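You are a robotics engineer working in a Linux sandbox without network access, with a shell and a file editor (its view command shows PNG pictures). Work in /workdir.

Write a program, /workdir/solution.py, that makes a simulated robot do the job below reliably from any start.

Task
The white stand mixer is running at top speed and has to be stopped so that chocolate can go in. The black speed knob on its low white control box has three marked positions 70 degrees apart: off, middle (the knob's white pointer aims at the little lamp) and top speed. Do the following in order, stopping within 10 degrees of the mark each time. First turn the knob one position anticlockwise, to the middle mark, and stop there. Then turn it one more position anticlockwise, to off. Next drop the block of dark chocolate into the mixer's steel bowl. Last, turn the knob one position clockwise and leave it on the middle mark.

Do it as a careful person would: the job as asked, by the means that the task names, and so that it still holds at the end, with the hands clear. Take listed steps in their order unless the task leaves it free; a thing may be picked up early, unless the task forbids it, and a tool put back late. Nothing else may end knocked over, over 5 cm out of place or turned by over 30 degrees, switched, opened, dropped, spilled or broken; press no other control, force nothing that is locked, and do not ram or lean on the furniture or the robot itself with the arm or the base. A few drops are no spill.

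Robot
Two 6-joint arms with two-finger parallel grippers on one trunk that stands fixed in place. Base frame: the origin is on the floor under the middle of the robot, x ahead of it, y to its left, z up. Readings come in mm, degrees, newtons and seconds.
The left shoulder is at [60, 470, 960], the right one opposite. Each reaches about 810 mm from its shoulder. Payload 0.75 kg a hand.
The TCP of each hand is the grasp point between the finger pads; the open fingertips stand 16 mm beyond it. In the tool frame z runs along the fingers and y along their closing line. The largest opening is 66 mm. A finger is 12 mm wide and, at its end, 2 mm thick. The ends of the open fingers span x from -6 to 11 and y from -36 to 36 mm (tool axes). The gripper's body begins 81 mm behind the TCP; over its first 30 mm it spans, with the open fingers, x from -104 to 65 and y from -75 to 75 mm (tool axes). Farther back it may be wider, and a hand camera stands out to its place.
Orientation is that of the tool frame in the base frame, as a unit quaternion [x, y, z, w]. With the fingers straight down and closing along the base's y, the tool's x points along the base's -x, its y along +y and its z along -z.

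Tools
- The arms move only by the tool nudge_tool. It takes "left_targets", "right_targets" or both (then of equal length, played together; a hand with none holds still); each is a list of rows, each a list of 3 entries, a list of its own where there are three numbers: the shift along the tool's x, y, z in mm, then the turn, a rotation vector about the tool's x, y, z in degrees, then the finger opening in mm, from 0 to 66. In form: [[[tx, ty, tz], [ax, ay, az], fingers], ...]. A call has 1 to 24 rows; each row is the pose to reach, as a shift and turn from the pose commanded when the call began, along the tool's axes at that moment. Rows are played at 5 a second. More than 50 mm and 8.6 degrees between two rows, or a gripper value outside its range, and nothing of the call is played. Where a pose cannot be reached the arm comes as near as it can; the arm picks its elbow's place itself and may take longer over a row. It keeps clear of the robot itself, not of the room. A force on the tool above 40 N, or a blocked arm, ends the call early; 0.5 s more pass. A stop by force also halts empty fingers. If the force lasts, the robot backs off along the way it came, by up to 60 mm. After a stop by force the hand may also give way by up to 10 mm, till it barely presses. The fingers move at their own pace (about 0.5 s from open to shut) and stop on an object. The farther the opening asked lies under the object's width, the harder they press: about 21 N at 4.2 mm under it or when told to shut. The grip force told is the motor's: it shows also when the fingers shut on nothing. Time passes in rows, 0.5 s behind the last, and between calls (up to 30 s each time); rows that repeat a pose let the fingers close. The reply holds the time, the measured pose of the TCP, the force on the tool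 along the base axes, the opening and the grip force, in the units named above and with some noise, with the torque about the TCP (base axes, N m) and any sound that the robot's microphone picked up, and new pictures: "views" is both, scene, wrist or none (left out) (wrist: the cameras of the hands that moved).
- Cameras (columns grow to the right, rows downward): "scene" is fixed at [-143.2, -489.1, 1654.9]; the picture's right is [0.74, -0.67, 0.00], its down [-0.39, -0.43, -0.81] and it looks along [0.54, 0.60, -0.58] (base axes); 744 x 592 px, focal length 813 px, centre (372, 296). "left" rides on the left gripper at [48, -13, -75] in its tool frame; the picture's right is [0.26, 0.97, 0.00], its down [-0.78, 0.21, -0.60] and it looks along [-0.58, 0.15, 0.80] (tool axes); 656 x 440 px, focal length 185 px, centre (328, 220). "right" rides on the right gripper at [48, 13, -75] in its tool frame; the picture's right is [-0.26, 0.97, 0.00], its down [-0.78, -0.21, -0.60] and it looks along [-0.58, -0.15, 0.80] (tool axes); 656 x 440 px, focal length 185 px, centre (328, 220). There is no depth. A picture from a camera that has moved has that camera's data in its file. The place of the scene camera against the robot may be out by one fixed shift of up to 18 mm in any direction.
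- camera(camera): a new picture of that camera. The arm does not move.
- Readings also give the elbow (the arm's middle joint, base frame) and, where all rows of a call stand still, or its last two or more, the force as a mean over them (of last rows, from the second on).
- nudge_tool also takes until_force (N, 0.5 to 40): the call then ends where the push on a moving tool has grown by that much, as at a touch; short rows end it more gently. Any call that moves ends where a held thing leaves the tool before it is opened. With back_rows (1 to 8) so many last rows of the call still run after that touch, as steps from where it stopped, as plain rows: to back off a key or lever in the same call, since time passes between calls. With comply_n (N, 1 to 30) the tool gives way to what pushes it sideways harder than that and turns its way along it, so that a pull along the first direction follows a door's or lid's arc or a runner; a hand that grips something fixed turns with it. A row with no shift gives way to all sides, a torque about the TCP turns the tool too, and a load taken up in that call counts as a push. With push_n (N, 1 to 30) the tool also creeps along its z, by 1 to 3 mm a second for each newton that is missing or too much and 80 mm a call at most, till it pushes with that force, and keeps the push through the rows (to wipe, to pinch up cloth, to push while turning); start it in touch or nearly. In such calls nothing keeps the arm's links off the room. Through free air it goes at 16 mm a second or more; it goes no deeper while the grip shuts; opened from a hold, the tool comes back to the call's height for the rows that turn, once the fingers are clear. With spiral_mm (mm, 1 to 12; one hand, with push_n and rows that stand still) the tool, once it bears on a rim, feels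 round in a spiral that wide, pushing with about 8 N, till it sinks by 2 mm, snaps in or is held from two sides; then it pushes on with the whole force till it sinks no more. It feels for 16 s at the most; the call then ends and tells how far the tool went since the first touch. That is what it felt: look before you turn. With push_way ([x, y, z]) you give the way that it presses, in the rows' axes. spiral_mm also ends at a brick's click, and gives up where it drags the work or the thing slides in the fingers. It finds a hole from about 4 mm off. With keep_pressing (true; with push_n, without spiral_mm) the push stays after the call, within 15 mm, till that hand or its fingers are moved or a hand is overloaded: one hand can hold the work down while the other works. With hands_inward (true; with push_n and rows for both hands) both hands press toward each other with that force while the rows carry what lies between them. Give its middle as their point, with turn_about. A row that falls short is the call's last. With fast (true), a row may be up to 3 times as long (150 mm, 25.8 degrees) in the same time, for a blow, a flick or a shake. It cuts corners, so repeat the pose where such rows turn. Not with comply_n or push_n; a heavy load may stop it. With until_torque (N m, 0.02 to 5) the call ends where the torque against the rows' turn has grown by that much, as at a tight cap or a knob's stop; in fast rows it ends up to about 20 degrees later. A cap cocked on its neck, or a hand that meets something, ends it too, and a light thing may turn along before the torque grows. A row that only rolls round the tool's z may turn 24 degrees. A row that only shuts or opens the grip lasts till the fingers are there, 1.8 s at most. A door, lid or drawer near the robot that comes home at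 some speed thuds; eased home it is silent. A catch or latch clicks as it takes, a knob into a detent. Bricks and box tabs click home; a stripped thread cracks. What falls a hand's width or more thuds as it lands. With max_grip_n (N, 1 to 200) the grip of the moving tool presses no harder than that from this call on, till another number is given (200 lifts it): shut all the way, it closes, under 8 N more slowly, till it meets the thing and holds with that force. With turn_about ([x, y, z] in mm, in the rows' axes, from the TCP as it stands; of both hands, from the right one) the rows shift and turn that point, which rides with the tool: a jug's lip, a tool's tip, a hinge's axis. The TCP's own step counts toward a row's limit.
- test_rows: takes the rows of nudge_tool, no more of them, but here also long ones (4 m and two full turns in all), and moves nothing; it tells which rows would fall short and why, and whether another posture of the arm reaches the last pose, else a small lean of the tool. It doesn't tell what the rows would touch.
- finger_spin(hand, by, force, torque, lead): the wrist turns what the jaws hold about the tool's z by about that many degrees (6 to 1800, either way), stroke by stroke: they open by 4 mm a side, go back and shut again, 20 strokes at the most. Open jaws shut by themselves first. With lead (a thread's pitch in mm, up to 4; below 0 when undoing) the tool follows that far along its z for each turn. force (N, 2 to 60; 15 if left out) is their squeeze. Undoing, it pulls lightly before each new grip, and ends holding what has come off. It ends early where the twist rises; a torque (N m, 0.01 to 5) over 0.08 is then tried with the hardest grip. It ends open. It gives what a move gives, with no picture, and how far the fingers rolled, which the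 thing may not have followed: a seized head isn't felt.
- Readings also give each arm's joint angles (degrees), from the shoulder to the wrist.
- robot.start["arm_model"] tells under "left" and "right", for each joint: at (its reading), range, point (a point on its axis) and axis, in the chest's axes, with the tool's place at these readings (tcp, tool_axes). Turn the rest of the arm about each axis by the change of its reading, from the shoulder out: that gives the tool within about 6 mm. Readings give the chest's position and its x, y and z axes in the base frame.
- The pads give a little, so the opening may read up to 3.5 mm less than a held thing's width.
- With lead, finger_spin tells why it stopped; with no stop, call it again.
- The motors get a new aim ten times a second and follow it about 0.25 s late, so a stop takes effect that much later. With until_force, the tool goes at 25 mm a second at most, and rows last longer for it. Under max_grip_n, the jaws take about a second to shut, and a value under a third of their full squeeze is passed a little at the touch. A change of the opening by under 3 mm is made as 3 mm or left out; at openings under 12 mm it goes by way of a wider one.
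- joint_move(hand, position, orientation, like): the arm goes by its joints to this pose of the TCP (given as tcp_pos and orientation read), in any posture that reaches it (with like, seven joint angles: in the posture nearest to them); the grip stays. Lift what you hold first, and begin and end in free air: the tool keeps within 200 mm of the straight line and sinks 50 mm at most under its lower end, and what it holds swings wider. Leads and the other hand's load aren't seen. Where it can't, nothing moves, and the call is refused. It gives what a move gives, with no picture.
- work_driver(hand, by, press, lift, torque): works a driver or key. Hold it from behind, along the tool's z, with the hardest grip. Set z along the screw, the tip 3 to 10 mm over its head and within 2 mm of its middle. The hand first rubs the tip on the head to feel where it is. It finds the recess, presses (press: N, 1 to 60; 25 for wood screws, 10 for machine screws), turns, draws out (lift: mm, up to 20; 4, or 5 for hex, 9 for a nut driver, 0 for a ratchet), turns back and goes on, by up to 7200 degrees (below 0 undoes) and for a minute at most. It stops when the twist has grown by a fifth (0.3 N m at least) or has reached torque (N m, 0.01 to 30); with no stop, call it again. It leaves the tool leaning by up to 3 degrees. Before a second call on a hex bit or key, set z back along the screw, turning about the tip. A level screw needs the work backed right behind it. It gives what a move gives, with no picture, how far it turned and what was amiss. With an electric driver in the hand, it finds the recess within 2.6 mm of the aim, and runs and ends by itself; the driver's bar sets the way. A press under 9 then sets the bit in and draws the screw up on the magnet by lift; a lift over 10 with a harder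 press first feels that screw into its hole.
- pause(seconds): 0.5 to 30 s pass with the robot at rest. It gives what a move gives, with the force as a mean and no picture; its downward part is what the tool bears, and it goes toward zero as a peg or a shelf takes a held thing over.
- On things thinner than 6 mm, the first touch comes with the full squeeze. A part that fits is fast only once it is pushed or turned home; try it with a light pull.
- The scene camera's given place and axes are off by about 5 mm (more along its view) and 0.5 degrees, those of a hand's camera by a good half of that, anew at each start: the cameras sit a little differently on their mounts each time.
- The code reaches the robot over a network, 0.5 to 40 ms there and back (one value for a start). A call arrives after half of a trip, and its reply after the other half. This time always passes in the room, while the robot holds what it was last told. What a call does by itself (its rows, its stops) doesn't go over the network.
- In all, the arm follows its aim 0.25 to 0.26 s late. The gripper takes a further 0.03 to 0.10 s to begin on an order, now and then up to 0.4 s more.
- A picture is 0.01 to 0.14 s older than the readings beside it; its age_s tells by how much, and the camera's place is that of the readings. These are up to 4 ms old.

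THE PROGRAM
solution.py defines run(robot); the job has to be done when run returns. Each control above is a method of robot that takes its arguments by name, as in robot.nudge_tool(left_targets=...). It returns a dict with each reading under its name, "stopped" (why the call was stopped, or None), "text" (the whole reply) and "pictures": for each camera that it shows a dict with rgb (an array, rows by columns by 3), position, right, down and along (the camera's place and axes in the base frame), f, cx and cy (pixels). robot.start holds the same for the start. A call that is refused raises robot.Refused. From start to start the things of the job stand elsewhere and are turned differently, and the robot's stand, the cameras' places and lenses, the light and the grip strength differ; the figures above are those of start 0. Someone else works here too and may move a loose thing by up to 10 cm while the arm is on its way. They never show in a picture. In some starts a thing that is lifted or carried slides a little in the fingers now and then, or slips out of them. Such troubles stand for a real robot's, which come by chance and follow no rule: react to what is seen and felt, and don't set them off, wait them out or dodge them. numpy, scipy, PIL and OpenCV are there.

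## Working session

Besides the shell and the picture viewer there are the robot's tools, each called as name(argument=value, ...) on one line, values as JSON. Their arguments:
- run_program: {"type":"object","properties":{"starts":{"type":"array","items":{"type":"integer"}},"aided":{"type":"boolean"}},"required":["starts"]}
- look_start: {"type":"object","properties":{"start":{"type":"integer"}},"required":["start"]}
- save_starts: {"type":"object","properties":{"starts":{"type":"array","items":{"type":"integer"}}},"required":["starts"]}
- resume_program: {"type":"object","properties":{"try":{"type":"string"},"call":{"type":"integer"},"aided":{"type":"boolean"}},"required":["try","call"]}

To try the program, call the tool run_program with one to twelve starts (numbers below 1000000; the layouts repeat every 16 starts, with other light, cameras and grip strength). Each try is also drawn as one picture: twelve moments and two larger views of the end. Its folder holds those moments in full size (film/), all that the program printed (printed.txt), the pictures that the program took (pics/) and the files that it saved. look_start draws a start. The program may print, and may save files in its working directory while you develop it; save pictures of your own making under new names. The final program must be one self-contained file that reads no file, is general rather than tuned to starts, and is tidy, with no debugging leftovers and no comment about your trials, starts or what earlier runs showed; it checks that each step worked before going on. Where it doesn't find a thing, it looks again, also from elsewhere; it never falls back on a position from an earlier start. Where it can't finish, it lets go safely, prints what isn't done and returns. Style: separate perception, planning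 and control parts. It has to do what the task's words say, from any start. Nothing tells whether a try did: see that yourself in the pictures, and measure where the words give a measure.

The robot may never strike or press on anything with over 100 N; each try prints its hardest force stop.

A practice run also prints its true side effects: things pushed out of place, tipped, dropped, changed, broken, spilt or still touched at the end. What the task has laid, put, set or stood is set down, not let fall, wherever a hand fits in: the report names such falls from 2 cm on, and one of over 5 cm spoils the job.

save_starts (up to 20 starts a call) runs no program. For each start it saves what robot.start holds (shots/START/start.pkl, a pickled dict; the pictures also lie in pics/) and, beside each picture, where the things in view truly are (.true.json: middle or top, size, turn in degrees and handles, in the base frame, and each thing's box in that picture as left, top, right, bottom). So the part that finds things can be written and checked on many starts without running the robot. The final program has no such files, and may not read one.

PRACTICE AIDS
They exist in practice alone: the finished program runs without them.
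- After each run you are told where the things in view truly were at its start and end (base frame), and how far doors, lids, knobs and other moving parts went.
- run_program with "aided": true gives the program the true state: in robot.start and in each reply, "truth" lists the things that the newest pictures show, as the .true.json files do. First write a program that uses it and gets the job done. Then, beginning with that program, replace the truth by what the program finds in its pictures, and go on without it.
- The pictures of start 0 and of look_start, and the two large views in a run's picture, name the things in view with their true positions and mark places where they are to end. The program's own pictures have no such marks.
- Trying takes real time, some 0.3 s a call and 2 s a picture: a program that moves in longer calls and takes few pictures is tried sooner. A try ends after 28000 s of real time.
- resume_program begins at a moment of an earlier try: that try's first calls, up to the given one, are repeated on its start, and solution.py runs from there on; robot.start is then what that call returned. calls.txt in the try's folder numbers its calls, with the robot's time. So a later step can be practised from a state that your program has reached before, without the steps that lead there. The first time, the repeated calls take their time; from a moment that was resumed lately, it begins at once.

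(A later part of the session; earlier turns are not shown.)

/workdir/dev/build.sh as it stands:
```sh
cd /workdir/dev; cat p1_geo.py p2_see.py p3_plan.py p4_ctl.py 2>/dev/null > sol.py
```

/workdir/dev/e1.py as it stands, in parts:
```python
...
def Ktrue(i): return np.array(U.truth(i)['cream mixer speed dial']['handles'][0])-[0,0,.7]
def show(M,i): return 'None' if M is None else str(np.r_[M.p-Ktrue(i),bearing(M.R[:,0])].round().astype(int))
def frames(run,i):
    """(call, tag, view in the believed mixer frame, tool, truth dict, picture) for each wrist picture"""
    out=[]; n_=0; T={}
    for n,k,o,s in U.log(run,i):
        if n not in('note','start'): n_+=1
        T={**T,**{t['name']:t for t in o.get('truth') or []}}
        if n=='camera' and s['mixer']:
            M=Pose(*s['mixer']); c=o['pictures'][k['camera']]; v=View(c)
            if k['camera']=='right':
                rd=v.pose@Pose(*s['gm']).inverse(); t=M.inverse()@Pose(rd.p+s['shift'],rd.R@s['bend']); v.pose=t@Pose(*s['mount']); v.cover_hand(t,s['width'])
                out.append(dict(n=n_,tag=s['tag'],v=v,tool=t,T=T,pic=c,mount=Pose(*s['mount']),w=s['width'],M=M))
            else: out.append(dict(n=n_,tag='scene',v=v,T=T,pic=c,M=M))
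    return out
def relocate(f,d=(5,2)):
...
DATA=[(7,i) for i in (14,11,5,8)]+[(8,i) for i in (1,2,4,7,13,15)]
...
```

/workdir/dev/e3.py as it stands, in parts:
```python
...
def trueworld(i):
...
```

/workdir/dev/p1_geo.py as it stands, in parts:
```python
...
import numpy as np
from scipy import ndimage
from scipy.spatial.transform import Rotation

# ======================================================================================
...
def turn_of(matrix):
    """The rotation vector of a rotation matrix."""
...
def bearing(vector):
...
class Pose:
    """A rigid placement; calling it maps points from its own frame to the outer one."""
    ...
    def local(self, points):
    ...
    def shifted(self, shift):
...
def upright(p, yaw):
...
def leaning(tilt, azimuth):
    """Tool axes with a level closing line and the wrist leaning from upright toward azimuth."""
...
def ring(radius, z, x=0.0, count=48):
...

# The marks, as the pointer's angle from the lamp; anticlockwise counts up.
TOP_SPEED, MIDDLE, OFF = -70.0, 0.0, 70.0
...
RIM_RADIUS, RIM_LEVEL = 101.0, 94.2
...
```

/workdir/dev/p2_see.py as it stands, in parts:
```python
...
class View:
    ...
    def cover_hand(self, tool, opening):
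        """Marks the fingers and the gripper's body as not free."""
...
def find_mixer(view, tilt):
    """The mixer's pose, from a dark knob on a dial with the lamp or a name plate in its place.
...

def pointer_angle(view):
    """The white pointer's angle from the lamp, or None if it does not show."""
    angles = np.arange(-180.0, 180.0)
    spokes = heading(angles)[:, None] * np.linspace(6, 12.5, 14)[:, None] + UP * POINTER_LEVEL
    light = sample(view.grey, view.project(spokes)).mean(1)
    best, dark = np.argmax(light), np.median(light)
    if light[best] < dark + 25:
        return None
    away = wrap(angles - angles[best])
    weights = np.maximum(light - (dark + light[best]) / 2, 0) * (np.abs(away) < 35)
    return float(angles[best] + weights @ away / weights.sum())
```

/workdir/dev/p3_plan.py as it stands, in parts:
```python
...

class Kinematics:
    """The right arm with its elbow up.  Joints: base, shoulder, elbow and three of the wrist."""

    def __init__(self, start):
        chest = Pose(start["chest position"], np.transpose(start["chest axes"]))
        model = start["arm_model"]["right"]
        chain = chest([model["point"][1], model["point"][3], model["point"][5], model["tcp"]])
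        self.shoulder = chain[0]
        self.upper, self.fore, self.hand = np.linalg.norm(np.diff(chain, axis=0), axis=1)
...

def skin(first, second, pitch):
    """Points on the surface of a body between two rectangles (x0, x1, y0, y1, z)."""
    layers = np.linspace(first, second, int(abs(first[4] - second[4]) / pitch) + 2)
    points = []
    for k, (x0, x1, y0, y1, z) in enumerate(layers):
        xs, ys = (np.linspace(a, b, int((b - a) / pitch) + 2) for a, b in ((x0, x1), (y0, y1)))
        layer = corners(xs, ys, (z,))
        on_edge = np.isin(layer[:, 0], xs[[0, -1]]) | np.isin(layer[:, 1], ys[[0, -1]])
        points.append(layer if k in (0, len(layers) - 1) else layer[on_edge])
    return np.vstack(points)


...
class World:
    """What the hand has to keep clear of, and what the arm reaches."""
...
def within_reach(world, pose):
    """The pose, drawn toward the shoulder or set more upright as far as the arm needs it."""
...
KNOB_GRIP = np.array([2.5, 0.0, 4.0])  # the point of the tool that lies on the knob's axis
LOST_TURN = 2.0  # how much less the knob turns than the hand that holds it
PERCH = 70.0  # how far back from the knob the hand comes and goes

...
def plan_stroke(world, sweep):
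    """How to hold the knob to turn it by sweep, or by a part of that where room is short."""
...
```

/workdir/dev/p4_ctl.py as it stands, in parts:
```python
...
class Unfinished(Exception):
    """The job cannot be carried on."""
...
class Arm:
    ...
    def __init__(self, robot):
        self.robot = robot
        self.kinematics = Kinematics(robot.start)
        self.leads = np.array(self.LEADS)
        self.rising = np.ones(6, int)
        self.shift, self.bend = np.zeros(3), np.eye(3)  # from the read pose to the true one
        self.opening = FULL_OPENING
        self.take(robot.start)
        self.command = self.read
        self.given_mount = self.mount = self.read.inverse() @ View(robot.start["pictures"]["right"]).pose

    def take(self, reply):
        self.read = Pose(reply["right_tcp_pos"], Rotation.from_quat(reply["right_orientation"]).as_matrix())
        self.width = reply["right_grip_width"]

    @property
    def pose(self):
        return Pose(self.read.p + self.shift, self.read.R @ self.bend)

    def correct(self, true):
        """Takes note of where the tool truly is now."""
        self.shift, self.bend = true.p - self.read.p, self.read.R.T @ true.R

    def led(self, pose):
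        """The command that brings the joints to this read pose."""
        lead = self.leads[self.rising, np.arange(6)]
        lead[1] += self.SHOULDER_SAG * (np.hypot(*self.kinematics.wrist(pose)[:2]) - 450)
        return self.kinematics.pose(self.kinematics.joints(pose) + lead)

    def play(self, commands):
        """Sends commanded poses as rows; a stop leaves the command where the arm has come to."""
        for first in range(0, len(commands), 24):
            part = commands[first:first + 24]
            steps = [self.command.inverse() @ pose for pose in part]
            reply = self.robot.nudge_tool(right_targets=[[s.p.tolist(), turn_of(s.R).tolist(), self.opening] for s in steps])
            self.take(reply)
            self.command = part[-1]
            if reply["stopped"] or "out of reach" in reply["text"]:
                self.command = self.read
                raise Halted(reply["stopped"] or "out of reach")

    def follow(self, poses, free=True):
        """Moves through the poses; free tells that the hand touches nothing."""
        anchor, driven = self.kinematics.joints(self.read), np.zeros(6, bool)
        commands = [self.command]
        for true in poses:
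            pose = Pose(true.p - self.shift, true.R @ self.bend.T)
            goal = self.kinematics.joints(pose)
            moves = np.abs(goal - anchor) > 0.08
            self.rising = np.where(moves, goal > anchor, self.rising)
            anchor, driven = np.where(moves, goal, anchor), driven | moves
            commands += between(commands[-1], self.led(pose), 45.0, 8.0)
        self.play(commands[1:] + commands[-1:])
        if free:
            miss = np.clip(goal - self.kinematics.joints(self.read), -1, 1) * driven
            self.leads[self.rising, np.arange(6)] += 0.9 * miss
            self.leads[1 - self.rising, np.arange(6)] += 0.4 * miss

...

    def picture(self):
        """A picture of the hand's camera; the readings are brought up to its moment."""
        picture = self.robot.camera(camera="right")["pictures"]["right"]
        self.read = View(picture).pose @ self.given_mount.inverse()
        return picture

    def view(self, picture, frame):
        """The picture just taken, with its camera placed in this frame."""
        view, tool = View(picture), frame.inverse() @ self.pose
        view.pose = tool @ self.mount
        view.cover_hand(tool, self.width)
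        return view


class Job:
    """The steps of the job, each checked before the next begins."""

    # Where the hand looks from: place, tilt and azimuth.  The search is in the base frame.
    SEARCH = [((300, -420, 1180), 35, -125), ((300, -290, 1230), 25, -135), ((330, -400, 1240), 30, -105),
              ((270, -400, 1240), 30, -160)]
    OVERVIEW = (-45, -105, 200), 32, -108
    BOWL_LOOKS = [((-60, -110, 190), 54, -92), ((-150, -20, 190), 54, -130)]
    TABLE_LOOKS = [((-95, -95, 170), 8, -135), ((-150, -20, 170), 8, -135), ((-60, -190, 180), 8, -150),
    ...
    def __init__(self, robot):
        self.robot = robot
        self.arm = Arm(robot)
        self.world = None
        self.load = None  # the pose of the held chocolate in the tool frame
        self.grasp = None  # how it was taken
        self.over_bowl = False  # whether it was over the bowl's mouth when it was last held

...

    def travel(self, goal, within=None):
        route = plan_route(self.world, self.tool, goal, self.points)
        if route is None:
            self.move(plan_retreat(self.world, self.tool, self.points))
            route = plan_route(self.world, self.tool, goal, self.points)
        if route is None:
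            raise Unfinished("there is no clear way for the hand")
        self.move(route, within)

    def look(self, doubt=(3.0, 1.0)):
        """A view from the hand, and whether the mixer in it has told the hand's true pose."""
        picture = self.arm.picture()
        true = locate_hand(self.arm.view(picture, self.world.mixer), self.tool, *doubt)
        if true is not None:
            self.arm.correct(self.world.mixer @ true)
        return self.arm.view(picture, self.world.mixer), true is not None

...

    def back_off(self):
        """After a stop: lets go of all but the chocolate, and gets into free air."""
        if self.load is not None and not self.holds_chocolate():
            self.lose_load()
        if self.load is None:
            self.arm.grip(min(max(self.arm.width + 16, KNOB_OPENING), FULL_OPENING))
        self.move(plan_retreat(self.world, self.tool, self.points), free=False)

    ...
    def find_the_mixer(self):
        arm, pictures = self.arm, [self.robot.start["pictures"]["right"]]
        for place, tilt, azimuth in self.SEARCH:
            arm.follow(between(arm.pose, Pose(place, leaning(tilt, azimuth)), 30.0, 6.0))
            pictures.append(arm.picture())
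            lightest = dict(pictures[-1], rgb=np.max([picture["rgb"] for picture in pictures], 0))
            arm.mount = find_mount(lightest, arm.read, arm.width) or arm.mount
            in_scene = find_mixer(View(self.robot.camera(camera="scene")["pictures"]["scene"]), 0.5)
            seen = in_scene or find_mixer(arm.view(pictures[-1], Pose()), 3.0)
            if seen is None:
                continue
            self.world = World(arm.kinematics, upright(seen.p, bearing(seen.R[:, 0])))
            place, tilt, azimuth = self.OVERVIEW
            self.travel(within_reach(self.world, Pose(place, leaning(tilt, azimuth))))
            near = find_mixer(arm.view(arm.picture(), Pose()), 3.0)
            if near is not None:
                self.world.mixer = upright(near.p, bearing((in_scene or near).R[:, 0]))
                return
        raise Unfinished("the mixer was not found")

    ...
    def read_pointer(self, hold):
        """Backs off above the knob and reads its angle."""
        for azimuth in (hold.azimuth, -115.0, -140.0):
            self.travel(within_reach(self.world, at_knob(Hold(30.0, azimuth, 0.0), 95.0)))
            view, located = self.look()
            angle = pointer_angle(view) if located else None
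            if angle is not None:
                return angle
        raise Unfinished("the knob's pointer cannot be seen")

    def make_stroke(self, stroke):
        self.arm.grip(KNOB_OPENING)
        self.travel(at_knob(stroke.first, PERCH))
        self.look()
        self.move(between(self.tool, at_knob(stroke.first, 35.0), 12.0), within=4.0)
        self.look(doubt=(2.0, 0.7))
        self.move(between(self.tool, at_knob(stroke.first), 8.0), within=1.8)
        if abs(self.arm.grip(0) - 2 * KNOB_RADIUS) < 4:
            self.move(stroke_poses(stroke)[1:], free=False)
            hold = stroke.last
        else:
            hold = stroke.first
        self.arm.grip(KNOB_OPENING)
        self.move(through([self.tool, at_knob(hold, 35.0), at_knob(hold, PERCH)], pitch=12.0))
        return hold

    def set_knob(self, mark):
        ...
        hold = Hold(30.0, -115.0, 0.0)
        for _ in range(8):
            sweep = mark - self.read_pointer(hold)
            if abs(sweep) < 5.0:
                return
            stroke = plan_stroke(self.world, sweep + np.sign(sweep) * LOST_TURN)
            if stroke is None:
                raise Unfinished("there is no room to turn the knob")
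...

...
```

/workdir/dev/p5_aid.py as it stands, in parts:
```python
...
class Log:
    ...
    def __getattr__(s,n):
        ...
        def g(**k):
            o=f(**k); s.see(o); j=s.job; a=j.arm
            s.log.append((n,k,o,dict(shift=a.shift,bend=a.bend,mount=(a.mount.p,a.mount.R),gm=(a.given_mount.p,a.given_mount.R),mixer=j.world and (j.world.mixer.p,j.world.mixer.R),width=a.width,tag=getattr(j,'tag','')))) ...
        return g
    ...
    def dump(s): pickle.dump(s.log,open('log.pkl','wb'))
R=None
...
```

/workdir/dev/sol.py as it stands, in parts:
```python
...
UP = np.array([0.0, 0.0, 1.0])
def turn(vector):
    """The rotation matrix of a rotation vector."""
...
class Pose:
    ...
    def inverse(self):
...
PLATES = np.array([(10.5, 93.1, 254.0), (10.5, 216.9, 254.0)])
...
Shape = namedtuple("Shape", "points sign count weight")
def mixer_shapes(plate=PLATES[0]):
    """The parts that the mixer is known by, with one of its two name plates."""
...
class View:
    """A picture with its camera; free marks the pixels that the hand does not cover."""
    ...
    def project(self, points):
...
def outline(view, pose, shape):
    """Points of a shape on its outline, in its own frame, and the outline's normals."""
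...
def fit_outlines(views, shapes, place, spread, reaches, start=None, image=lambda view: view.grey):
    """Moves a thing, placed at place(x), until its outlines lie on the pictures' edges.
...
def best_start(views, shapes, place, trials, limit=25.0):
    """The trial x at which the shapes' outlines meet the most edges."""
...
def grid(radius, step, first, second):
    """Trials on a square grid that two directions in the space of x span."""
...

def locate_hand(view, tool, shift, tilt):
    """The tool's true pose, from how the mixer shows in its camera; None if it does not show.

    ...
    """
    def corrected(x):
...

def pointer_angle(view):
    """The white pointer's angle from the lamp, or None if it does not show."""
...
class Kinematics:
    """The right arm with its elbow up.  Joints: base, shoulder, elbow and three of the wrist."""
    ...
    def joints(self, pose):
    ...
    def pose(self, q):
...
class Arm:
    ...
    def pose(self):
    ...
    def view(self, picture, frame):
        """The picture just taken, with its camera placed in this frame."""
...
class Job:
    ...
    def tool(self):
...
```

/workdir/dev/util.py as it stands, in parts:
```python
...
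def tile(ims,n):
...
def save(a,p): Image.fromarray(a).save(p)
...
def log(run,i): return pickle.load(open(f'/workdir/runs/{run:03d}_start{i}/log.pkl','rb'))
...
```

View /workdir/dev/a.png

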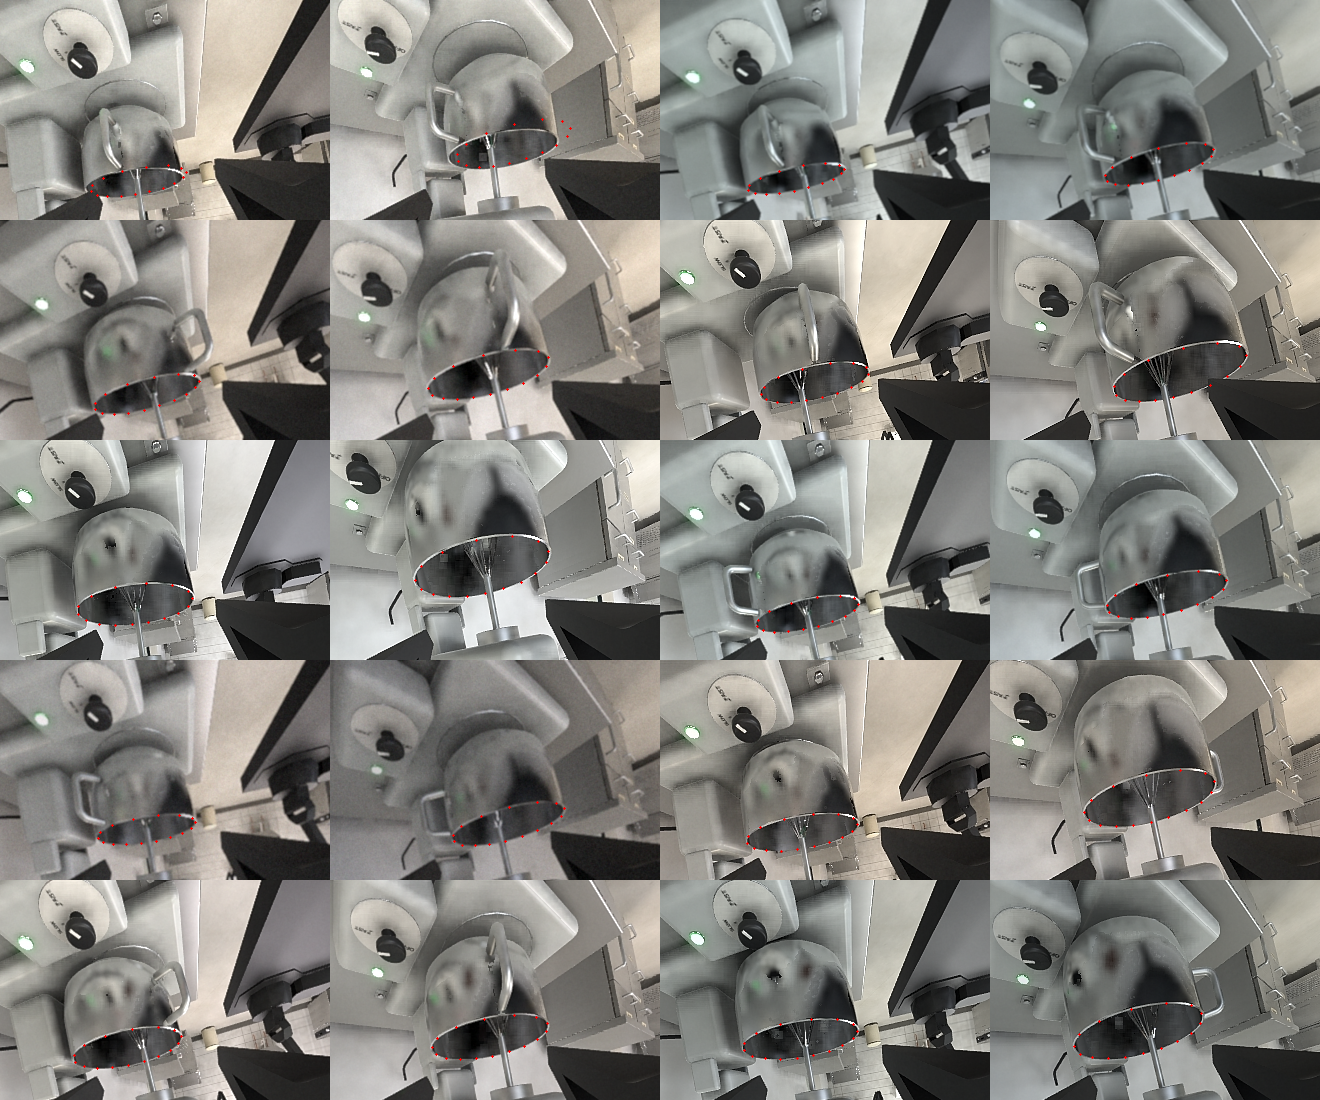

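```bash
cd /workdir/dev; cat > v3.py <<'E'
from e3 import *
def draw(f,shapes,pose=Pose(),im=None,col=(255,0,0),s=2):
    v=f['v']
    if im is None: im=cv2.resize(f['pic']['rgb'],None,fx=s,fy=s,interpolation=cv2.INTER_CUBIC)
    for sh in shapes:
        p,n=outline(v,pose,sh)
        if len(p):
            for u in v.project(pose(p)): cv2.circle(im,tuple(((u+.5)*s-.5).round().astype(int)),1,col,-1)
    return im
if __name__=='__main__':
    F=[f for f in frames(7,14) if f['tag']=='find_the_bowl'][:2]; ims=[]; w,c=trueworld(14)
    S=list(mixer_shapes().values())+[Shape(w.bowl+ring(RIM_RADIUS,RIM_LEVEL),1,30,1)]
    for f in F:
        print(f['M'].p-Ktrue(14),bearing(f['M'].R[:,0]))
        im=draw(f,S,col=(0,0,255)); t0=f['tool']; relocate(f); print(f['tool'].p-t0.p,turn_of(t0.R.T@f['tool'].R)); ims.append(draw(f,S,im=im)[:720,300:1000])
    U.save(U.tile(ims,2),'a.png')
E
python3 v3.py
```

```text
[-8.7  8.5 10.1] -0.6691473065703957
[-1.7 12.2 -2.8] [-0.5  2.1 -1.1]
[-8.7  8.5 10.1] -0.6691473065703957
[7.7 3.7 8.7] [ 2.1 -2.8 -0.1]
```

View /workdir/dev/a.png

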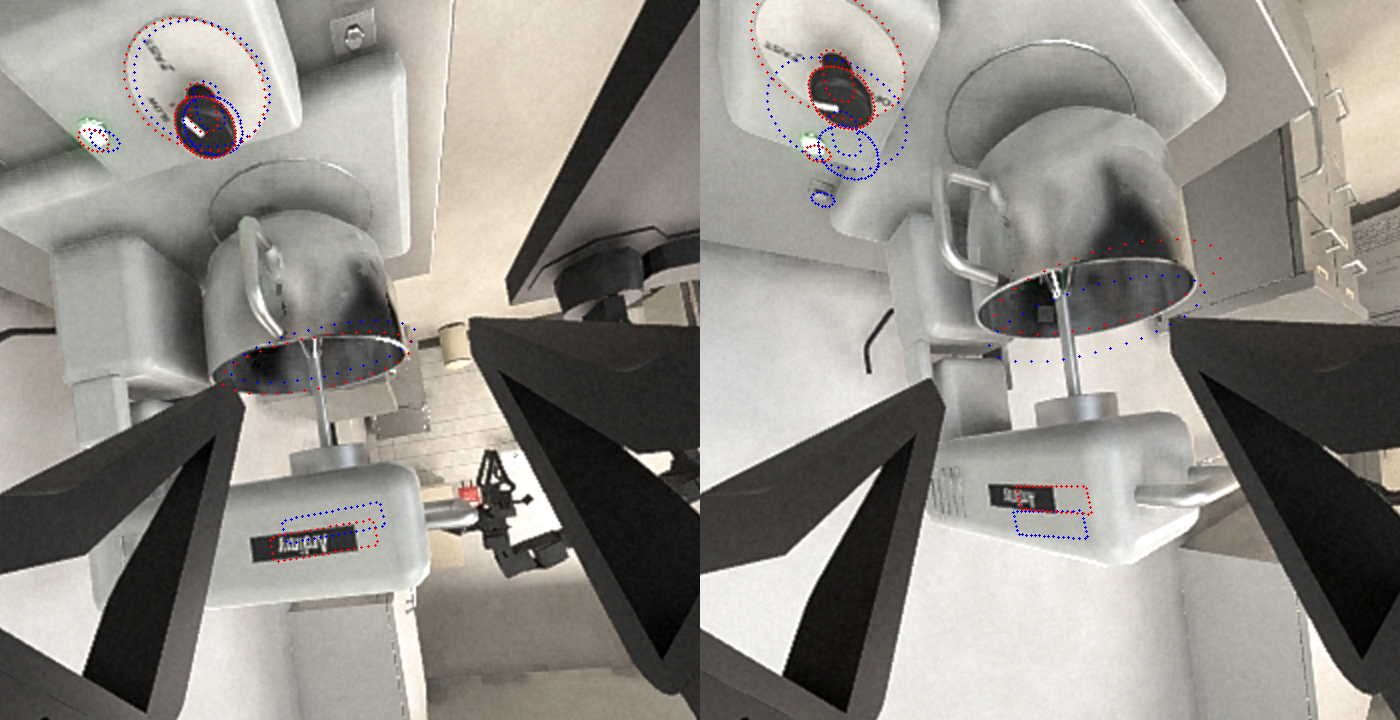

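```bash
cd /workdir/dev; python3 - <<'E'
s=open('p2_see.py').read()
a=s.index("def locate_hand"); b=s.index("def pointer_angle")
s=s[:a]+'''def across(direction):
    """Two unit vectors square to a direction and to each other."""
    side = np.cross(direction, UP)
    rise = np.cross(direction, side)
    return side / np.linalg.norm(side), rise / np.linalg.norm(rise)


def locate_hand(view, tool, shift, tilt):
    """The tool's true pose, from how the mixer shows in its camera; None if it does not show.

    The view and tool are in the mixer's frame as believed so far, off by about shift and tilt.
    """
    def place(x):
        return tool @ Pose(tool.p + x[:3], tool.R @ turn(x[3:])).inverse()

    def x_of(mixer):
        true = mixer.inverse() @ tool
        return np.r_[true.p - tool.p, turn_of(tool.R.T @ true.R)]

    shapes, spread = mixer_shapes(), [shift] * 3 + [tilt] * 3
    step = 1.5 * np.linalg.norm(view.pose.p) / view.focal
    trials = grid(3 * shift + 10 * tilt + 4 * step, step, *across(view.pose.p))
    knob = best_start([view], [shapes["knob"], shapes["stem"]], Pose, trials)
    trials = grid(3 * tilt + 2, 0.4, *across(PLATES[0]))
    swivel = best_start([view], [shapes["plate"], shapes["lamp"]], lambda x: Pose(knob, turn(x)), trials)
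    bold = {name: shape for name, shape in shapes.items() if name != "dial"}
    fits = []
    for start, reach in ((Pose(knob), 6), (Pose(knob, turn(swivel)), 3)):
        x = fit_outlines([view], bold, place, spread, (reach, 3), x_of(start)).x
        fits.append(fit_outlines([view], shapes, place, spread, (4, 3, 2, 2), x))
    fit = max(fits, key=lambda fit: sum(fit.support.values()) - 0.01 * np.sum((fit.x / spread) ** 2))
    return fit.pose.inverse() @ tool if fit.support["knob"] > 0.5 else None


'''+s[b:]
open('p2_see.py','w').write(s)
E
sh build.sh; cat > e13.py <<'E'
from e3 import *
import sol,sys
_f=sol.fit_outlines; last=[]
def spy(*a,**k):
    r=_f(*a,**k); last.append(r); return r
sol.fit_outlines=spy
out={}
for run,i in DATA:
    rows=[]; t0=time.time()
    for f in frames(run,i):
        if f['tag']=='scene': continue
        last.clear(); rd=View(f['pic']).pose@Pose(*U.log(run,i)[1][3]['gm']).inverse() if 0 else None
        ok=relocate(f,(6,2.5)); r=max(last[1::2],key=lambda r:sum(r.support.values()))
        rows.append(dict(n=f['n'],tag=f['tag'],ok=ok,tool=(f['tool'].p,f['tool'].R),sup=r.support,x=r.x,cam=View(f['pic']).pose.__dict__))
    out[run,i]=rows; print(i,len(rows),'%.1fs'%((time.time()-t0)/len(rows)),' '.join('%s%s'%(r['tag'][:1],'-' if not r['ok'] else int(r['sup']['plate']*9.9)) for r in rows))
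pickle.dump(out,open('loc.pkl','wb'))
E
python3 e13.py
```

```text
14 20 0.2s 9 f9 f9 s0 r0 m0 m0 r0 r0 m0 m0 r0 f9 f9 s0 p- p- c- c- c-
11 28 0.2s 9 f9 f9 s0 r0 m0 m0 r0 r0 m0 m0 r0 f9 f9 s0 p0 p0 c0 c- c- f9 f9 s0 r0 m0 m0 r0 6
5 38 0.2s 9 f9 f9 s0 r0 m0 m0 r0 r0 m0 m0 r0 f9 f9 s0 p- p- f9 f9 s0 p- p- f9 f9 s0 p- p- c- c- c- f9 f9 s0 r0 m0 m0 r0 8
8 40 0.2s 9 f9 f9 s0 r0 m0 m0 r0 m0 m0 r0 r0 m0 m0 r0 m0 m0 r0 f9 f9 s0 p- p- c- c- c- f9 f9 s0 r0 m0 m0 r0 m0 m0 r0 m0 m0 r0 9
1 31 0.2s 9 f9 f9 s0 r0 m0 m0 r0 r0 m0 m0 r0 f9 f9 s0 p0 p0 c- c- c- f9 f9 s0 r0 m0 m0 r0 m0 m0 r0 7
2 28 0.2s 9 f9 f9 s0 r0 m0 m0 r0 r0 m0 m0 r0 f9 f9 s0 p- p- c- c- c- f9 f9 s0 r0 m0 m0 r0 9
4 28 0.2s 9 f9 f9 s0 r0 m0 m0 r0 r0 m0 m0 r0 f9 f9 s0 p- p- c- c- c- f9 f9 s0 r0 m0 m0 r0 9
7 33 0.2s 9 f9 f9 s0 r0 m0 m0 r0 r0 m0 m0 r0 f9 f9 s0 p0 p0 f9 f9 s0 p0 p0 c0 c- c- f9 f9 s0 r0 m0 m0 r0 8
13 28 0.2s 9 f9 f9 s0 r0 m0 m0 r0 r0 m0 m0 r0 f9 f9 s0 p- p- c- c- c- f9 f9 s0 r0 m0 m0 r0 8
15 31 0.2s 9 f9 f9 s0 r0 m0 m0 r0 r0 m0 m0 r0 m0 m0 r0 f9 f9 s0 p0 p0 c0 c8 c- f9 f9 s0 r0 m0 m0 r0 9
```

```bash
cd /workdir/dev; cat > e14.py <<'E'
from e3 import *
L=pickle.load(open('loc.pkl','rb'))
def rows(run,i):
    kin=Kinematics(U.start(i)); gm=Pose(*U.log(run,i)[1][3]['gm']); K=Pose(Ktrue(i))
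    for r in L[run,i]:
        rd=Pose(**r['cam'])@gm.inverse(); yield r,rd,K@Pose(*r['tool']),kin
if __name__=='__main__':
  for run,i in DATA[:1]+DATA[2:3]+DATA[4:5]:
    print(i)
    for r,rd,tr,kin in list(rows(run,i))[:16]:
        if r['ok']: print('  ',r['tag'][:4].ljust(4),kin.joints(rd).round().astype(int),'dq',kin.joints(tr)-kin.joints(rd),'dp',tr.p-rd.p,'rot',turn_of(rd.R.T@tr.R))
E
python3 e14.py
```

```text
14
        [ 27  25  51  22  81 -43] dq [ 1.2  0.4  0.1 -3.3 -0.8 -2.8] dp [ 3.1  0.8 -6.8] rot [ 2.   2.1 -4.2]
   find [ 19  20  70  52  73 -76] dq [ 1.2  1.1 -0.7 -3.3 -0.1 -3. ] dp [  0.9   3.2 -12.3] rot [-0.3  3.1 -4.4]
   find [52  3 91 -5 31  7] dq [ 1.1  0.5  0.3 -3.3 -0.9 -3.1] dp [-1.2  4.5 -2.9] rot [ 0.7 -0.4 -6.6]
   scan [39 27 49  2 96 -3] dq [ 0.8  1.6 -2.3 -3.   1.1 -3.1] dp [ 6.7  0.5 -0.9] rot [ 2.8  0.7 -3.6]
   read [ 34  37  53  20  65 -33] dq [ 1.4  0.7 -0.6 -4.  -0.2 -2.2] dp [ 0.7  2.4 -6.3] rot [ 2.3  2.  -5. ]
   make [43 33 66 -8 44 21] dq [ 1.3  0.6 -0.3 -3.8 -0.4 -2.3] dp [-0.2  5.1 -2.3] rot [ 1.7 -0.9 -6.1]
   make [42 37 66 -6 42 19] dq [ 1.2  0.6 -0.3 -3.8 -0.4 -2.2] dp [-0.6  5.1 -2.3] rot [ 1.6 -0.8 -6. ]
   read [ 28  54  23  28  94 -62] dq [ 1.1 -0.5  1.9 -3.3 -2.3 -2.8] dp [ 2.   2.5 -9.2] rot [ 1.9  2.4 -3. ]
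   read [ 34  37  53  19  64 -33] dq [ 1.2  0.7 -0.5 -3.5 -0.4 -2.5] dp [ 1.2  2.6 -6.4] rot [ 2.1  1.6 -5.1]
   make [44 33 66 -9 46 23] dq [ 1.3  0.6 -0.2 -3.9 -0.4 -2.1] dp [-0.2  4.8 -1.9] rot [ 1.8 -1.  -5.9]
   make [43 38 65 -9 44 24] dq [ 1.4  0.5 -0.1 -4.3 -0.5 -1.6] dp [-0.5  5.2 -1.9] rot [ 1.8 -1.2 -5.8]
   read [ 28  54  25  29  93 -62] dq [ 1.4 -1.5  3.4 -3.9 -3.4 -2.9] dp [ 0.5  2.8 -8.4] rot [ 2.6  2.8 -3.3]
   find [ 17  22  68  54  76 -75] dq [ 1.4  0.7 -0.4 -3.5 -0.6 -2.6] dp [ -0.    3.9 -12.2] rot [ 0.1  3.3 -4.1]
   find [51  3 91 -1 29  6] dq [ 1.2  0.4  0.6 -3.7 -1.4 -2.8] dp [-1.8  4.7 -4.1] rot [ 0.6 -0.5 -6.7]
   scan [38 30 44  2 98  1] dq [ 1.9 -0.7  1.5 -4.4 -1.4 -2.6] dp [ 0.2  0.  -1.7] rot [ 4.2 -0.6 -3.9]
5
        [ 31  36  35  20  85 -38] dq [ 0.5 -2.8  5.  -0.2 -4.   3.9] dp [-4.2  1.   0.2] rot [ 1.2 -1.4  4.2]
   find [ 23  26  65  51  70 -75] dq [ 0.7 -0.9  0.5 -1.2 -1.2  5.1] dp [-2.3  1.6  2.7] rot [1.1 0.5 4. ]
   find [54 12 83 -4 31  2] dq [ 1.5 -0.4 -0.1 -3.  -0.6  7.5] dp [-6.6  5.5  6.2] rot [ 0.2 -1.2  4.1]
   scan [ 43  41  29   0 103  -7] dq [ 0.7  0.6 -2.2 -0.5  1.1  4.6] dp [-2.8  4.2  6.1] rot [ 0.4 -0.4  4. ]
   read [ 38  47  39  14  69 -33] dq [ 0.9 -0.5  0.3 -1.1 -0.6  5. ] dp [-3.2  4.2  3.3] rot [ 0.9 -0.2  3.8]
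   make [ 48  41  55 -15  48  22] dq [ 0.8 -0.5  0.4 -0.5 -0.8  4.9] dp [-4.7  5.8  4.5] rot [-0.5 -1.   3.9]
   make [ 48  44  59 -21  41  28] dq [ 0.7 -0.6  0.6 -0.3 -1.1  4.4] dp [-5.1  6.2  4.1] rot [-0.9 -1.   3.7]
   read [ 32  54  26  25  85 -64] dq [ 0.8 -1.1  1.4 -1.1 -1.3  4.5] dp [-3.   3.4  2.3] rot [1.  0.5 3.8]
   read [ 38  46  39  15  69 -33] dq [ 0.9 -0.3 -0.  -1.2 -0.5  5.1] dp [-2.9  4.5  3.5] rot [ 0.9 -0.1  3.8]
   make [ 49  42  54 -19  51  30] dq [ 0.6 -0.5  0.4 -0.1 -0.9  4.6] dp [-4.5  5.7  4.2] rot [-0.8 -0.9  4. ]
   make [ 49  43  61 -29  40  39] dq [ 0.6 -0.5  0.4  0.2 -1.   4.2] dp [-5.   6.6  3.8] rot [-1.2 -0.8  3.9]
   read [ 33  53  26  25  85 -65] dq [ 0.5  0.1 -0.7 -0.6  0.2  3.5] dp [-1.6  3.1  2.4] rot [0.4 0.3 2.8]
   find [ 23  25  65  52  70 -78] dq [ 0.9 -1.4  1.3 -1.3 -1.9  5. ] dp [-3.7  1.8  2.2] rot [1.5 0.6 4. ]
   find [54 13 83 -3 31  1] dq [ 1.8 -0.4  0.2 -4.4 -1.1  9. ] dp [-7.3  6.1  5.4] rot [ 0.6 -1.5  4.1]
   scan [ 42  42  27   1 105  -7] dq [ 1.2 -0.7 -0.1 -0.8 -0.   6.3] dp [-6.7  4.9  6.5] rot [ 0.7 -0.7  5.2]
1
        [ 23  10  70  25  78 -50] dq [ 1.6 -0.6  1.  -3.6 -2.1 -0.9] dp [ 1.2  0.7 -4. ] rot [ 2.7  1.6 -3. ]
   find [ 14   8  84  53  76 -83] dq [ 1.2 -0.1  0.4 -3.  -1.6 -1.8] dp [ 0.1  1.1 -9.4] rot [ 0.7  2.7 -3. ]
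   find [ 52 -10 104  -2  29   6] dq [ 2.4  0.   0.6 -6.8 -1.7  2.4] dp [-4.1  6.   0.6] rot [ 1.  -1.4 -4.9]
   scan [37 16 65  1 92 -3] dq [ 2.2 -0.6  1.  -4.1 -1.7 -0.4] dp [ 0.6  2.4 -0.7] rot [ 3.8 -1.1 -2.5]
   read [ 31  25  71  21  63 -38] dq [ 1.8 -0.6  1.7 -3.9 -3.1 -0.1] dp [-1.   2.7 -5.5] rot [ 3.3  0.7 -3.3]
   make [ 32  22  83  28  45 -40] dq [ 2.  -0.3  1.2 -4.3 -2.9  0.3] dp [-2.5  4.3 -5.1] rot [ 2.7  0.5 -4.1]
   make [ 32  24  90  40  33 -52] dq [ 1.9 -0.3  1.1 -4.1 -3.1  0.2] dp [-4.1  4.4 -5.2] rot [ 2.2  0.6 -4.4]
   read [ 26  58  15  31 113 -89] dq [ 0.9 -5.4 10.8 -3.6 -7.6 -3.7] dp [-1.   1.8 -8.9] rot [ 2.4  2.6 -0.8]
   read [ 32  24  73  22  60 -40] dq [ 2.  -0.5  1.4 -4.3 -3.   0. ] dp [-1.2  3.5 -5.5] rot [ 3.3  0.9 -3.7]
   make [ 32  23  81  25  49 -38] dq [ 2.  -0.2  0.9 -4.6 -2.6  0.4] dp [-1.9  4.  -4.9] rot [ 2.9  0.8 -4.1]
   make [ 32  27  82  28  43 -40] dq [ 1.8 -0.3  1.2 -4.2 -2.8  0.4] dp [-2.7  3.6 -4.9] rot [ 2.6  0.5 -4. ]
   read [ 26  59  13  32 114 -89] dq [ 1.2 -5.6 11.1 -4.3 -7.7 -4.3] dp [-1.1  3.  -8.6] rot [ 2.3  3.2 -1.3]
   find [ 11  12  82  56  80 -84] dq [ 1.4 -0.8  1.6 -2.8 -2.6 -2. ] dp [ -2.1   2.  -11.3] rot [ 1.3  2.7 -2.7]
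   find [ 51 -10 103   2  30   2] dq [ 2.1 -0.4  1.7 -5.6 -2.9  0.9] dp [-4.4  4.1 -1.5] rot [ 0.8 -1.8 -5.2]
   scan [37 17 64  1 94 -3] dq [ 2.1 -1.5  2.5 -4.  -2.9 -0.7] dp [-0.7  0.5 -1.7] rot [ 3.9 -1.8 -2.7]
   pick [ 44   2 119 -23  21  38] dq [ 2.6  0.3  0.7 -9.6 -1.2  6.1] dp [-4.3  9.   0. ] rot [ 0.2 -2.  -5. ]
```

```bash
cd /workdir/dev; cat > e15.py <<'E'
from e14 import *
from scipy.optimize import least_squares
def fit(kin,S,M0,ys,x0):
    sp=np.array([1.5,1,1,3,2,4,20,20,20,ys])
    def miss(x):
        M=upright(M0.p+x[6:9],bearing(M0.R[:,0])+x[9]); out=[x/sp]
        for q,tool,w in S:
            a=kin.pose(q+x[:6]); out+=[(a.local(M.p)-tool.local(np.zeros(3)))/1.5,turn_of(tool.R.T@M.R.T@a.R)/w]
        return np.concatenate(out)
    x=least_squares(miss,x0,loss='soft_l1').x
    return x,upright(M0.p+x[6:9],bearing(M0.R[:,0])+x[9])
E_={}
for run,i in DATA:
    S=[]; x=np.zeros(10); M0=None; prev=None; K=Pose(Ktrue(i)); t0=time.time()
    for r,rd,tr,kin in rows(run,i):
        if not r['ok']: continue
        tool=Pose(*r['tool']); q=kin.joints(rd)
        if M0 is None: M0=upright(rd.p-tool.p,1.0)
        else:
            new=M.inverse()@kin.pose(q+x[:6]); old=Pose(rd.p+prev[0],rd.R@prev[1])
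            if len(S)>2: E_.setdefault(r['tag'][:4],[]).append([np.linalg.norm(v) for v in(old.p-tool.p,turn_of(old.R.T@tool.R),new.p-tool.p,new.p+res-tool.p,turn_of(new.R.T@tool.R))])
        S.append((q,tool,.6 if r['sup']['plate']>.5 else 1.5)); x,M=fit(kin,S,M0,3,x); prev=tool.p-rd.p,rd.R.T@tool.R
        res=tool.p-(M.inverse()@kin.pose(q+x[:6])).p
        if len(S) in(3,): print(i,len(S),x[:6],M.p-K.p,round(bearing(M.R[:,0]),1),end=' | ')
    print(x[:6],M.p-K.p,round(bearing(M.R[:,0]),1),'%.1fs'%(time.time()-t0))
for k,v in E_.items(): print(k,len(v),'old p,rot | new p, p+res, rot',np.mean(v,0),np.max(v,0))
E
python3 e15.py
```

```text
14 3 [ 0.8 -0.   0.1 -3.4 -0.3 -2.6] [ 0.1 -5.3  3.2] -0.6 | [ 0.7 -0.1  0.4 -3.3 -0.5 -2.8] [ 0.4 -5.3  2.3] -0.4 0.7s
11 3 [-0.1  0.2  0.3  0.5 -0.9 -0.7] [ 2.4  2.1 -5. ] 0.5 | [-0.1  0.1  0.5  0.4 -0.9 -0.8] [ 2.5  1.2 -5.1] 0.8 1.9s
5 3 [ 0.3  0.4 -0.4 -0.4 -1.4  4.3] [ 8.1  1.5 -1.7] 0.2 | [ 0.2  0.4 -0.4 -0.6 -1.2  4.3] [ 8.3  0.3 -3. ] 0.6 2.2s
8 3 [-0.   0.   0.3  0.5  1.1 -2. ] [-6.9  2.3 -0.6] 0.5 | [ 0.  -0.1  0.3  0.4  1.2 -1.8] [-7.8  0.9  1.3] 0.4 2.8s
1 3 [ 0.6  0.  -0.1 -3.  -1.1 -1.6] [ 4.3 -3.5  3. ] -0.1 | [ 0.6 -0.1 -0.1 -3.  -1.3 -1.8] [ 5.6 -3.6  5. ] 0.2 2.0s
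2 3 [ 0.2  0.1  0.2 -1.1 -0.3  1. ] [ 1.5 -2.  -0.1] 0.3 | [ 0.2  0.   0.1 -1.1 -0.2  1.1] [ 0.7 -2.3  0.7] 0.2 1.3s
4 3 [-0.1  0.2 -0.1  1.  -0.4 -3.1] [ 0.6  6.1 -1.1] 0.7 | [-0.1  0.2  0.2  0.9 -0.5 -3.2] [ 0.7  4.9 -4.3] 1.0 1.3s
7 3 [ 0.7  0.3 -0.5 -2.1 -1.4  0.3] [6.3 0.7 3.1] -0.2 | [ 0.7  0.1 -0.4 -2.3 -1.4  0.2] [ 6.5 -0.4  3.5] 0.1 2.2s
13 3 [ 0.   0.1  0.2 -0.3  1.   2. ] [-5.2  0.8  0.2] 0.5 | [ 0.  -0.1  0.4 -0.4  0.9  2.1] [-5.7 -0.4  0.5] 0.5 1.3s
15 3 [-0.   0.1  0.2  1.1 -1.3 -1.8] [-1.2  4.  -2.8] 0.6 | [-0.  -0.1  0.2  1.  -1.2 -2. ] [-1.5  2.2 -0.3] 0.7 2.3s
scan 32 old p,rot | new p, p+res, rot [4.1 1.7 3.6 3.5 0.8] [9.1 4.5 7.1 6.1 1.6]
read 64 old p,rot | new p, p+res, rot [3.5 1.7 1.5 1.9 0.9] [10.   4.8  3.4  5.5  1.8]
make 70 old p,rot | new p, p+res, rot [1.8 0.9 1.2 1.  0.7] [5.7 3.4 2.8 4.8 1.9]
find 44 old p,rot | new p, p+res, rot [4.8 2.2 1.9 2.4 0.5] [11.3  6.1  3.8  7.1  1.1]
pick 10 old p,rot | new p, p+res, rot [3.2 1.2 2.1 2.4 0.9] [9.4 4.3 3.1 3.6 1.5]
carr 4 old p,rot | new p, p+res, rot [2.4 0.8 2.3 1.6 0.9] [5.2 0.9 2.8 2.4 1.1]
 9 old p,rot | new p, p+res, rot [2.  1.4 1.5 2.  0.3] [4.2 3.  1.9 3.1 0.5]
```

```bash
cd /workdir/dev; python3 - <<'E'
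p1,p2,p3,p4,p5=(open(f).read() for f in('p1_geo.py','p2_see.py','p3_plan.py','p4_ctl.py','p5_aid.py'))
a=p3.index("class Kinematics"); b=p3.index("def skin")
kin=p3[a:b]; p3=p3[:a]+p3[b:]
p1=p1.replace("# The marks, as",kin+"# The marks, as").replace("from scipy import ndimage\n","from scipy import ndimage\nfrom scipy.optimize import least_squares\n")
p2=p2.replace("def pointer_angle(view):",'''class Calibration:
    """The offsets of the joints' readings, and the mixer's pose, that agree with all sightings."""

    SPREAD = np.array([1.5, 1, 1, 3, 2, 4, 20, 20, 20, 5])  # six offsets, the mixer's place, its yaw

    def __init__(self, kinematics, guess):
        self.kinematics = kinematics
        self.guess = guess
        self.sightings = []
        self.x = np.zeros(len(self.SPREAD))

    def mixer(self, x):
        return upright(self.guess.p + x[6:9], bearing(self.guess.R[:, 0]) + x[9])

    def misses(self, x):
        mixer, misses = self.mixer(x).inverse(), [x / self.SPREAD]
        for joints, seen in self.sightings:
            expected = (mixer @ self.kinematics.pose(joints + x[:6])).inverse()
            misses += [(expected.p - seen.p) / (0.8 + 0.005 * np.linalg.norm(seen.p)), turn_of(expected.R @ seen.R.T)]
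        return np.concatenate(misses)

    def add(self, joints, tool):
        """Takes in where the tool was seen to be, in the mixer's frame, at these readings."""
        self.sightings.append((joints, tool.inverse()))
        self.x = least_squares(self.misses, self.x, loss="soft_l1", xtol=1e-3).x
        return self.x[:6], self.mixer(self.x)


def pointer_angle(view):''')
p3=p3.replace("LOST_TURN = 2.0  # how much less the knob turns than the hand that holds it\n","")
p4=p4.replace('''        self.shift, self.bend = np.zeros(3), np.eye(3)  # from the read pose to the true one
''','''        self.offsets = np.zeros(6)  # from the read joint angles to the true ones
        self.shift = np.zeros(3)  # from where those put the tool to where it was last seen
''')
a=p4.index("    @property\n    def pose(self):"); b=p4.index("    def play(")
p4=p4[:a]+'''    @property
    def joints(self):
        return self.kinematics.joints(self.read)

    @property
    def pose(self):
        return self.kinematics.pose(self.joints + self.offsets).shifted(self.shift)

    def led(self, joints):
        """The command that brings the joints to these readings."""
        lead = self.leads[self.rising, np.arange(6)]
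        wrist = self.kinematics.wrist(self.kinematics.pose(joints))
        lead[1] += self.SHOULDER_SAG * (np.hypot(*wrist[:2]) - 450)
        return self.kinematics.pose(joints + lead)

'''+p4[b:]
p4=p4.replace('''        anchor, driven = self.kinematics.joints(self.read), np.zeros(6, bool)
        commands = [self.command]
        for true in poses:
            pose = Pose(true.p - self.shift, true.R @ self.bend.T)
            goal = self.kinematics.joints(pose)
''','''        anchor, driven = self.joints, np.zeros(6, bool)
        commands = [self.command]
        for pose in poses:
            goal = self.kinematics.joints(pose.shifted(-self.shift)) - self.offsets
''').replace("self.led(pose), 45.0","self.led(goal), 45.0").replace("goal - self.kinematics.joints(self.read)","goal - self.joints")
p4=p4.replace('''        self.world = None
''','''        self.world = None
        self.calibration = None
''')
p4=p4.replace('''    def travel(self, goal, within=None):
''','''    def travel(self, goal, within=None):
        self.arm.shift = np.zeros(3)
''')
a=p4.index("    def look(self"); b=p4.index("    def back_off")
p4=p4[:a]+'''    def sighted(self, tool):
        """Takes note of where the tool truly is now."""
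        self.arm.offsets, self.world.mixer = self.calibration.add(self.arm.joints, tool)
        self.arm.shift += self.world.mixer(tool.p) - self.arm.pose.p

    def look(self):
        """A view from the hand, and whether the mixer in it has told the hand's true pose."""
        view = self.arm.view(self.arm.picture(), self.tool)
        doubt = (5.0, 2.0) if len(self.calibration.sightings) < 3 else (2.5, 1.0)
        true = locate_hand(view, self.tool, *doubt)
        if true is not None:
            self.sighted(true)
            view.pose = true @ self.arm.mount
        return view, true is not None

    def look_from(self, place, tilt, azimuth):
        self.travel(within_reach(self.world, Pose(place, leaning(tilt, azimuth))))
        return self.look()

'''+p4[b:]
a=p4.index("    def picture(self):"); b=p4.index("class Job")
p4=p4[:a]+'''    def picture(self):
        """A picture of the hand's camera; the readings are brought up to its moment."""
        picture = self.robot.camera(camera="right")["pictures"]["right"]
        self.read = View(picture).pose @ self.given_mount.inverse()
        return picture

    def view(self, picture, tool):
        """The picture as taken with the tool at this pose."""
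        view = View(picture)
        view.pose = tool @ self.mount
        view.cover_hand(tool, self.width)
        return view


'''+p4[b:]
a=p4.index("            in_scene = find_mixer"); b=p4.index('        raise Unfinished("the mixer was not found")')
p4=p4[:a]+'''            seen = (find_mixer(View(self.robot.camera(camera="scene")["pictures"]["scene"]), 0.5)
                    or find_mixer(arm.view(pictures[-1], arm.pose), 3.0))
            if seen is None:
                continue
            self.world = World(arm.kinematics, upright(seen.p, bearing(seen.R[:, 0])))
            place, tilt, azimuth = self.OVERVIEW
            self.travel(within_reach(self.world, Pose(place, leaning(tilt, azimuth))))
            near = find_mixer(arm.view(arm.picture(), arm.pose), 3.0)
            if near is not None:
                self.calibration = Calibration(arm.kinematics, upright(near.p, bearing(near.R[:, 0])))
                self.sighted(near.inverse() @ arm.pose)
                return
'''+p4[b:]
p4=p4.replace("self.look(doubt=(2.0, 0.7))","self.look()")
p4=p4.replace('''            sweep = mark - self.read_pointer(hold)
            if abs(sweep) < 5.0:
                return
            stroke = plan_stroke(self.world, sweep + np.sign(sweep) * LOST_TURN)
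''','''            angle = self.read_pointer(hold)
            if abs(mark - angle) < 5.5:
                return
            stroke = plan_stroke(self.world, min(mark, OFF - 2.0) - angle)  # short of the knob's end stop
''')
p5=p5.replace("dict(shift=a.shift,bend=a.bend,","dict(shift=a.shift.copy(),off=a.offsets.copy(),")
for f,s in zip(('p1_geo.py','p2_see.py','p3_plan.py','p4_ctl.py','p5_aid.py'),(p1,p2,p3,p4,p5)): open(f,'w').write(s)
s=open('e1.py').read()
s=s.replace("t=M.inverse()@Pose(rd.p+s['shift'],rd.R@s['bend']);","t=M.inverse()@(Pose(rd.p+s['shift'],rd.R@s['bend']) if 'bend' in s else kin.pose(kin.joints(rd)+s['off']).shifted(s['shift']));")
s=s.replace("    out=[]; n_=0; T={}\n    for n,k,o,s in U.log(run,i):","    out=[]; n_=0; T={}; L=U.log(run,i); kin=Kinematics(L[0][2])\n    for n,k,o,s in L:")
s=s.replace("pic=c,mount=","rd=rd,kin=kin,pic=c,mount=")
s=s.replace("DATA=[",'''def redo(run,i):
    """frames with the poses that the present calibration would give"""
    F=[f for f in frames(run,i) if f['tag']!='scene']; cal=None
    for f in F:
        q=f['kin'].joints(f['rd'])
        if cal is None:
            f['v'].pose=f['rd']@f['mount']; near=find_mixer(f['v'],3.0)
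            if near is None: f['ok']=False; continue
            cal=Calibration(f['kin'],upright(near.p,bearing(near.R[:,0]))); t=near.inverse()@f['rd']
        else:
            f['tool']=M.inverse()@f['kin'].pose(q+off); f['v'].pose=f['tool']@f['mount']; f['pred']=f['tool']
            t=locate_hand(f['v'],f['tool'],*((5,2) if len(cal.sightings)<3 else (2.5,1)))
        f['ok']=t is not None
        if t is not None: off,M=cal.add(q,t); f['tool']=t; f['v'].pose=t@f['mount']
    return F
def cached(run,i):
    import os
    p=f'cache/{run}_{i}.pkl'
    if not os.path.exists(p): pickle.dump([(f['ok'],f['tool'].__dict__) for f in redo(run,i)],open(p,'wb'))
    F=[f for f in frames(run,i) if f['tag']!='scene']
    for f,(ok,t) in zip(F,pickle.load(open(p,'rb'))): f['ok']=ok; f['tool']=Pose(**t); f['v'].pose=f['tool']@f['mount']
    return F
DATA=[''')
open('e1.py','w').write(s)
E
mkdir -p cache; sh build.sh; time python3 -c "
from e1 import *
for r,i in DATA: print(i,''.join(f['tag'][:1].upper() if f['ok'] else f['tag'][:1] for f in cached(r,i)))"
```

```text
14 FFSRMMRRMMRFFSppccc
11 FFSRMMRRMMRFFSPPCccFFSRMMR
5 FFSRMMRRMMRFFSppFFSppFFSppcccFFSRMMR
8 FFSRMMRMMRRMMRMMRFFSppcccFFSRMMRMMRMMR
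1 FFSRMMRRMMRFFSPPcccFFSRMMRMMR
2 FFSRMMRRMMRFFSppcccFFSRMMR
4 FFSRMMRRMMRFFSppcccFFSRMMR
7 FFSRMMRRMMRFFSPPFFSPPCccFFSRMMR
13 FFSRMMRRMMRFFSppcccFFSRMMR
15 FFSRMMRRMMRMMRFFSPPCCcFFSRMMR
real	0m52.785s
user	0m51.189s
sys	0m1.251s
```

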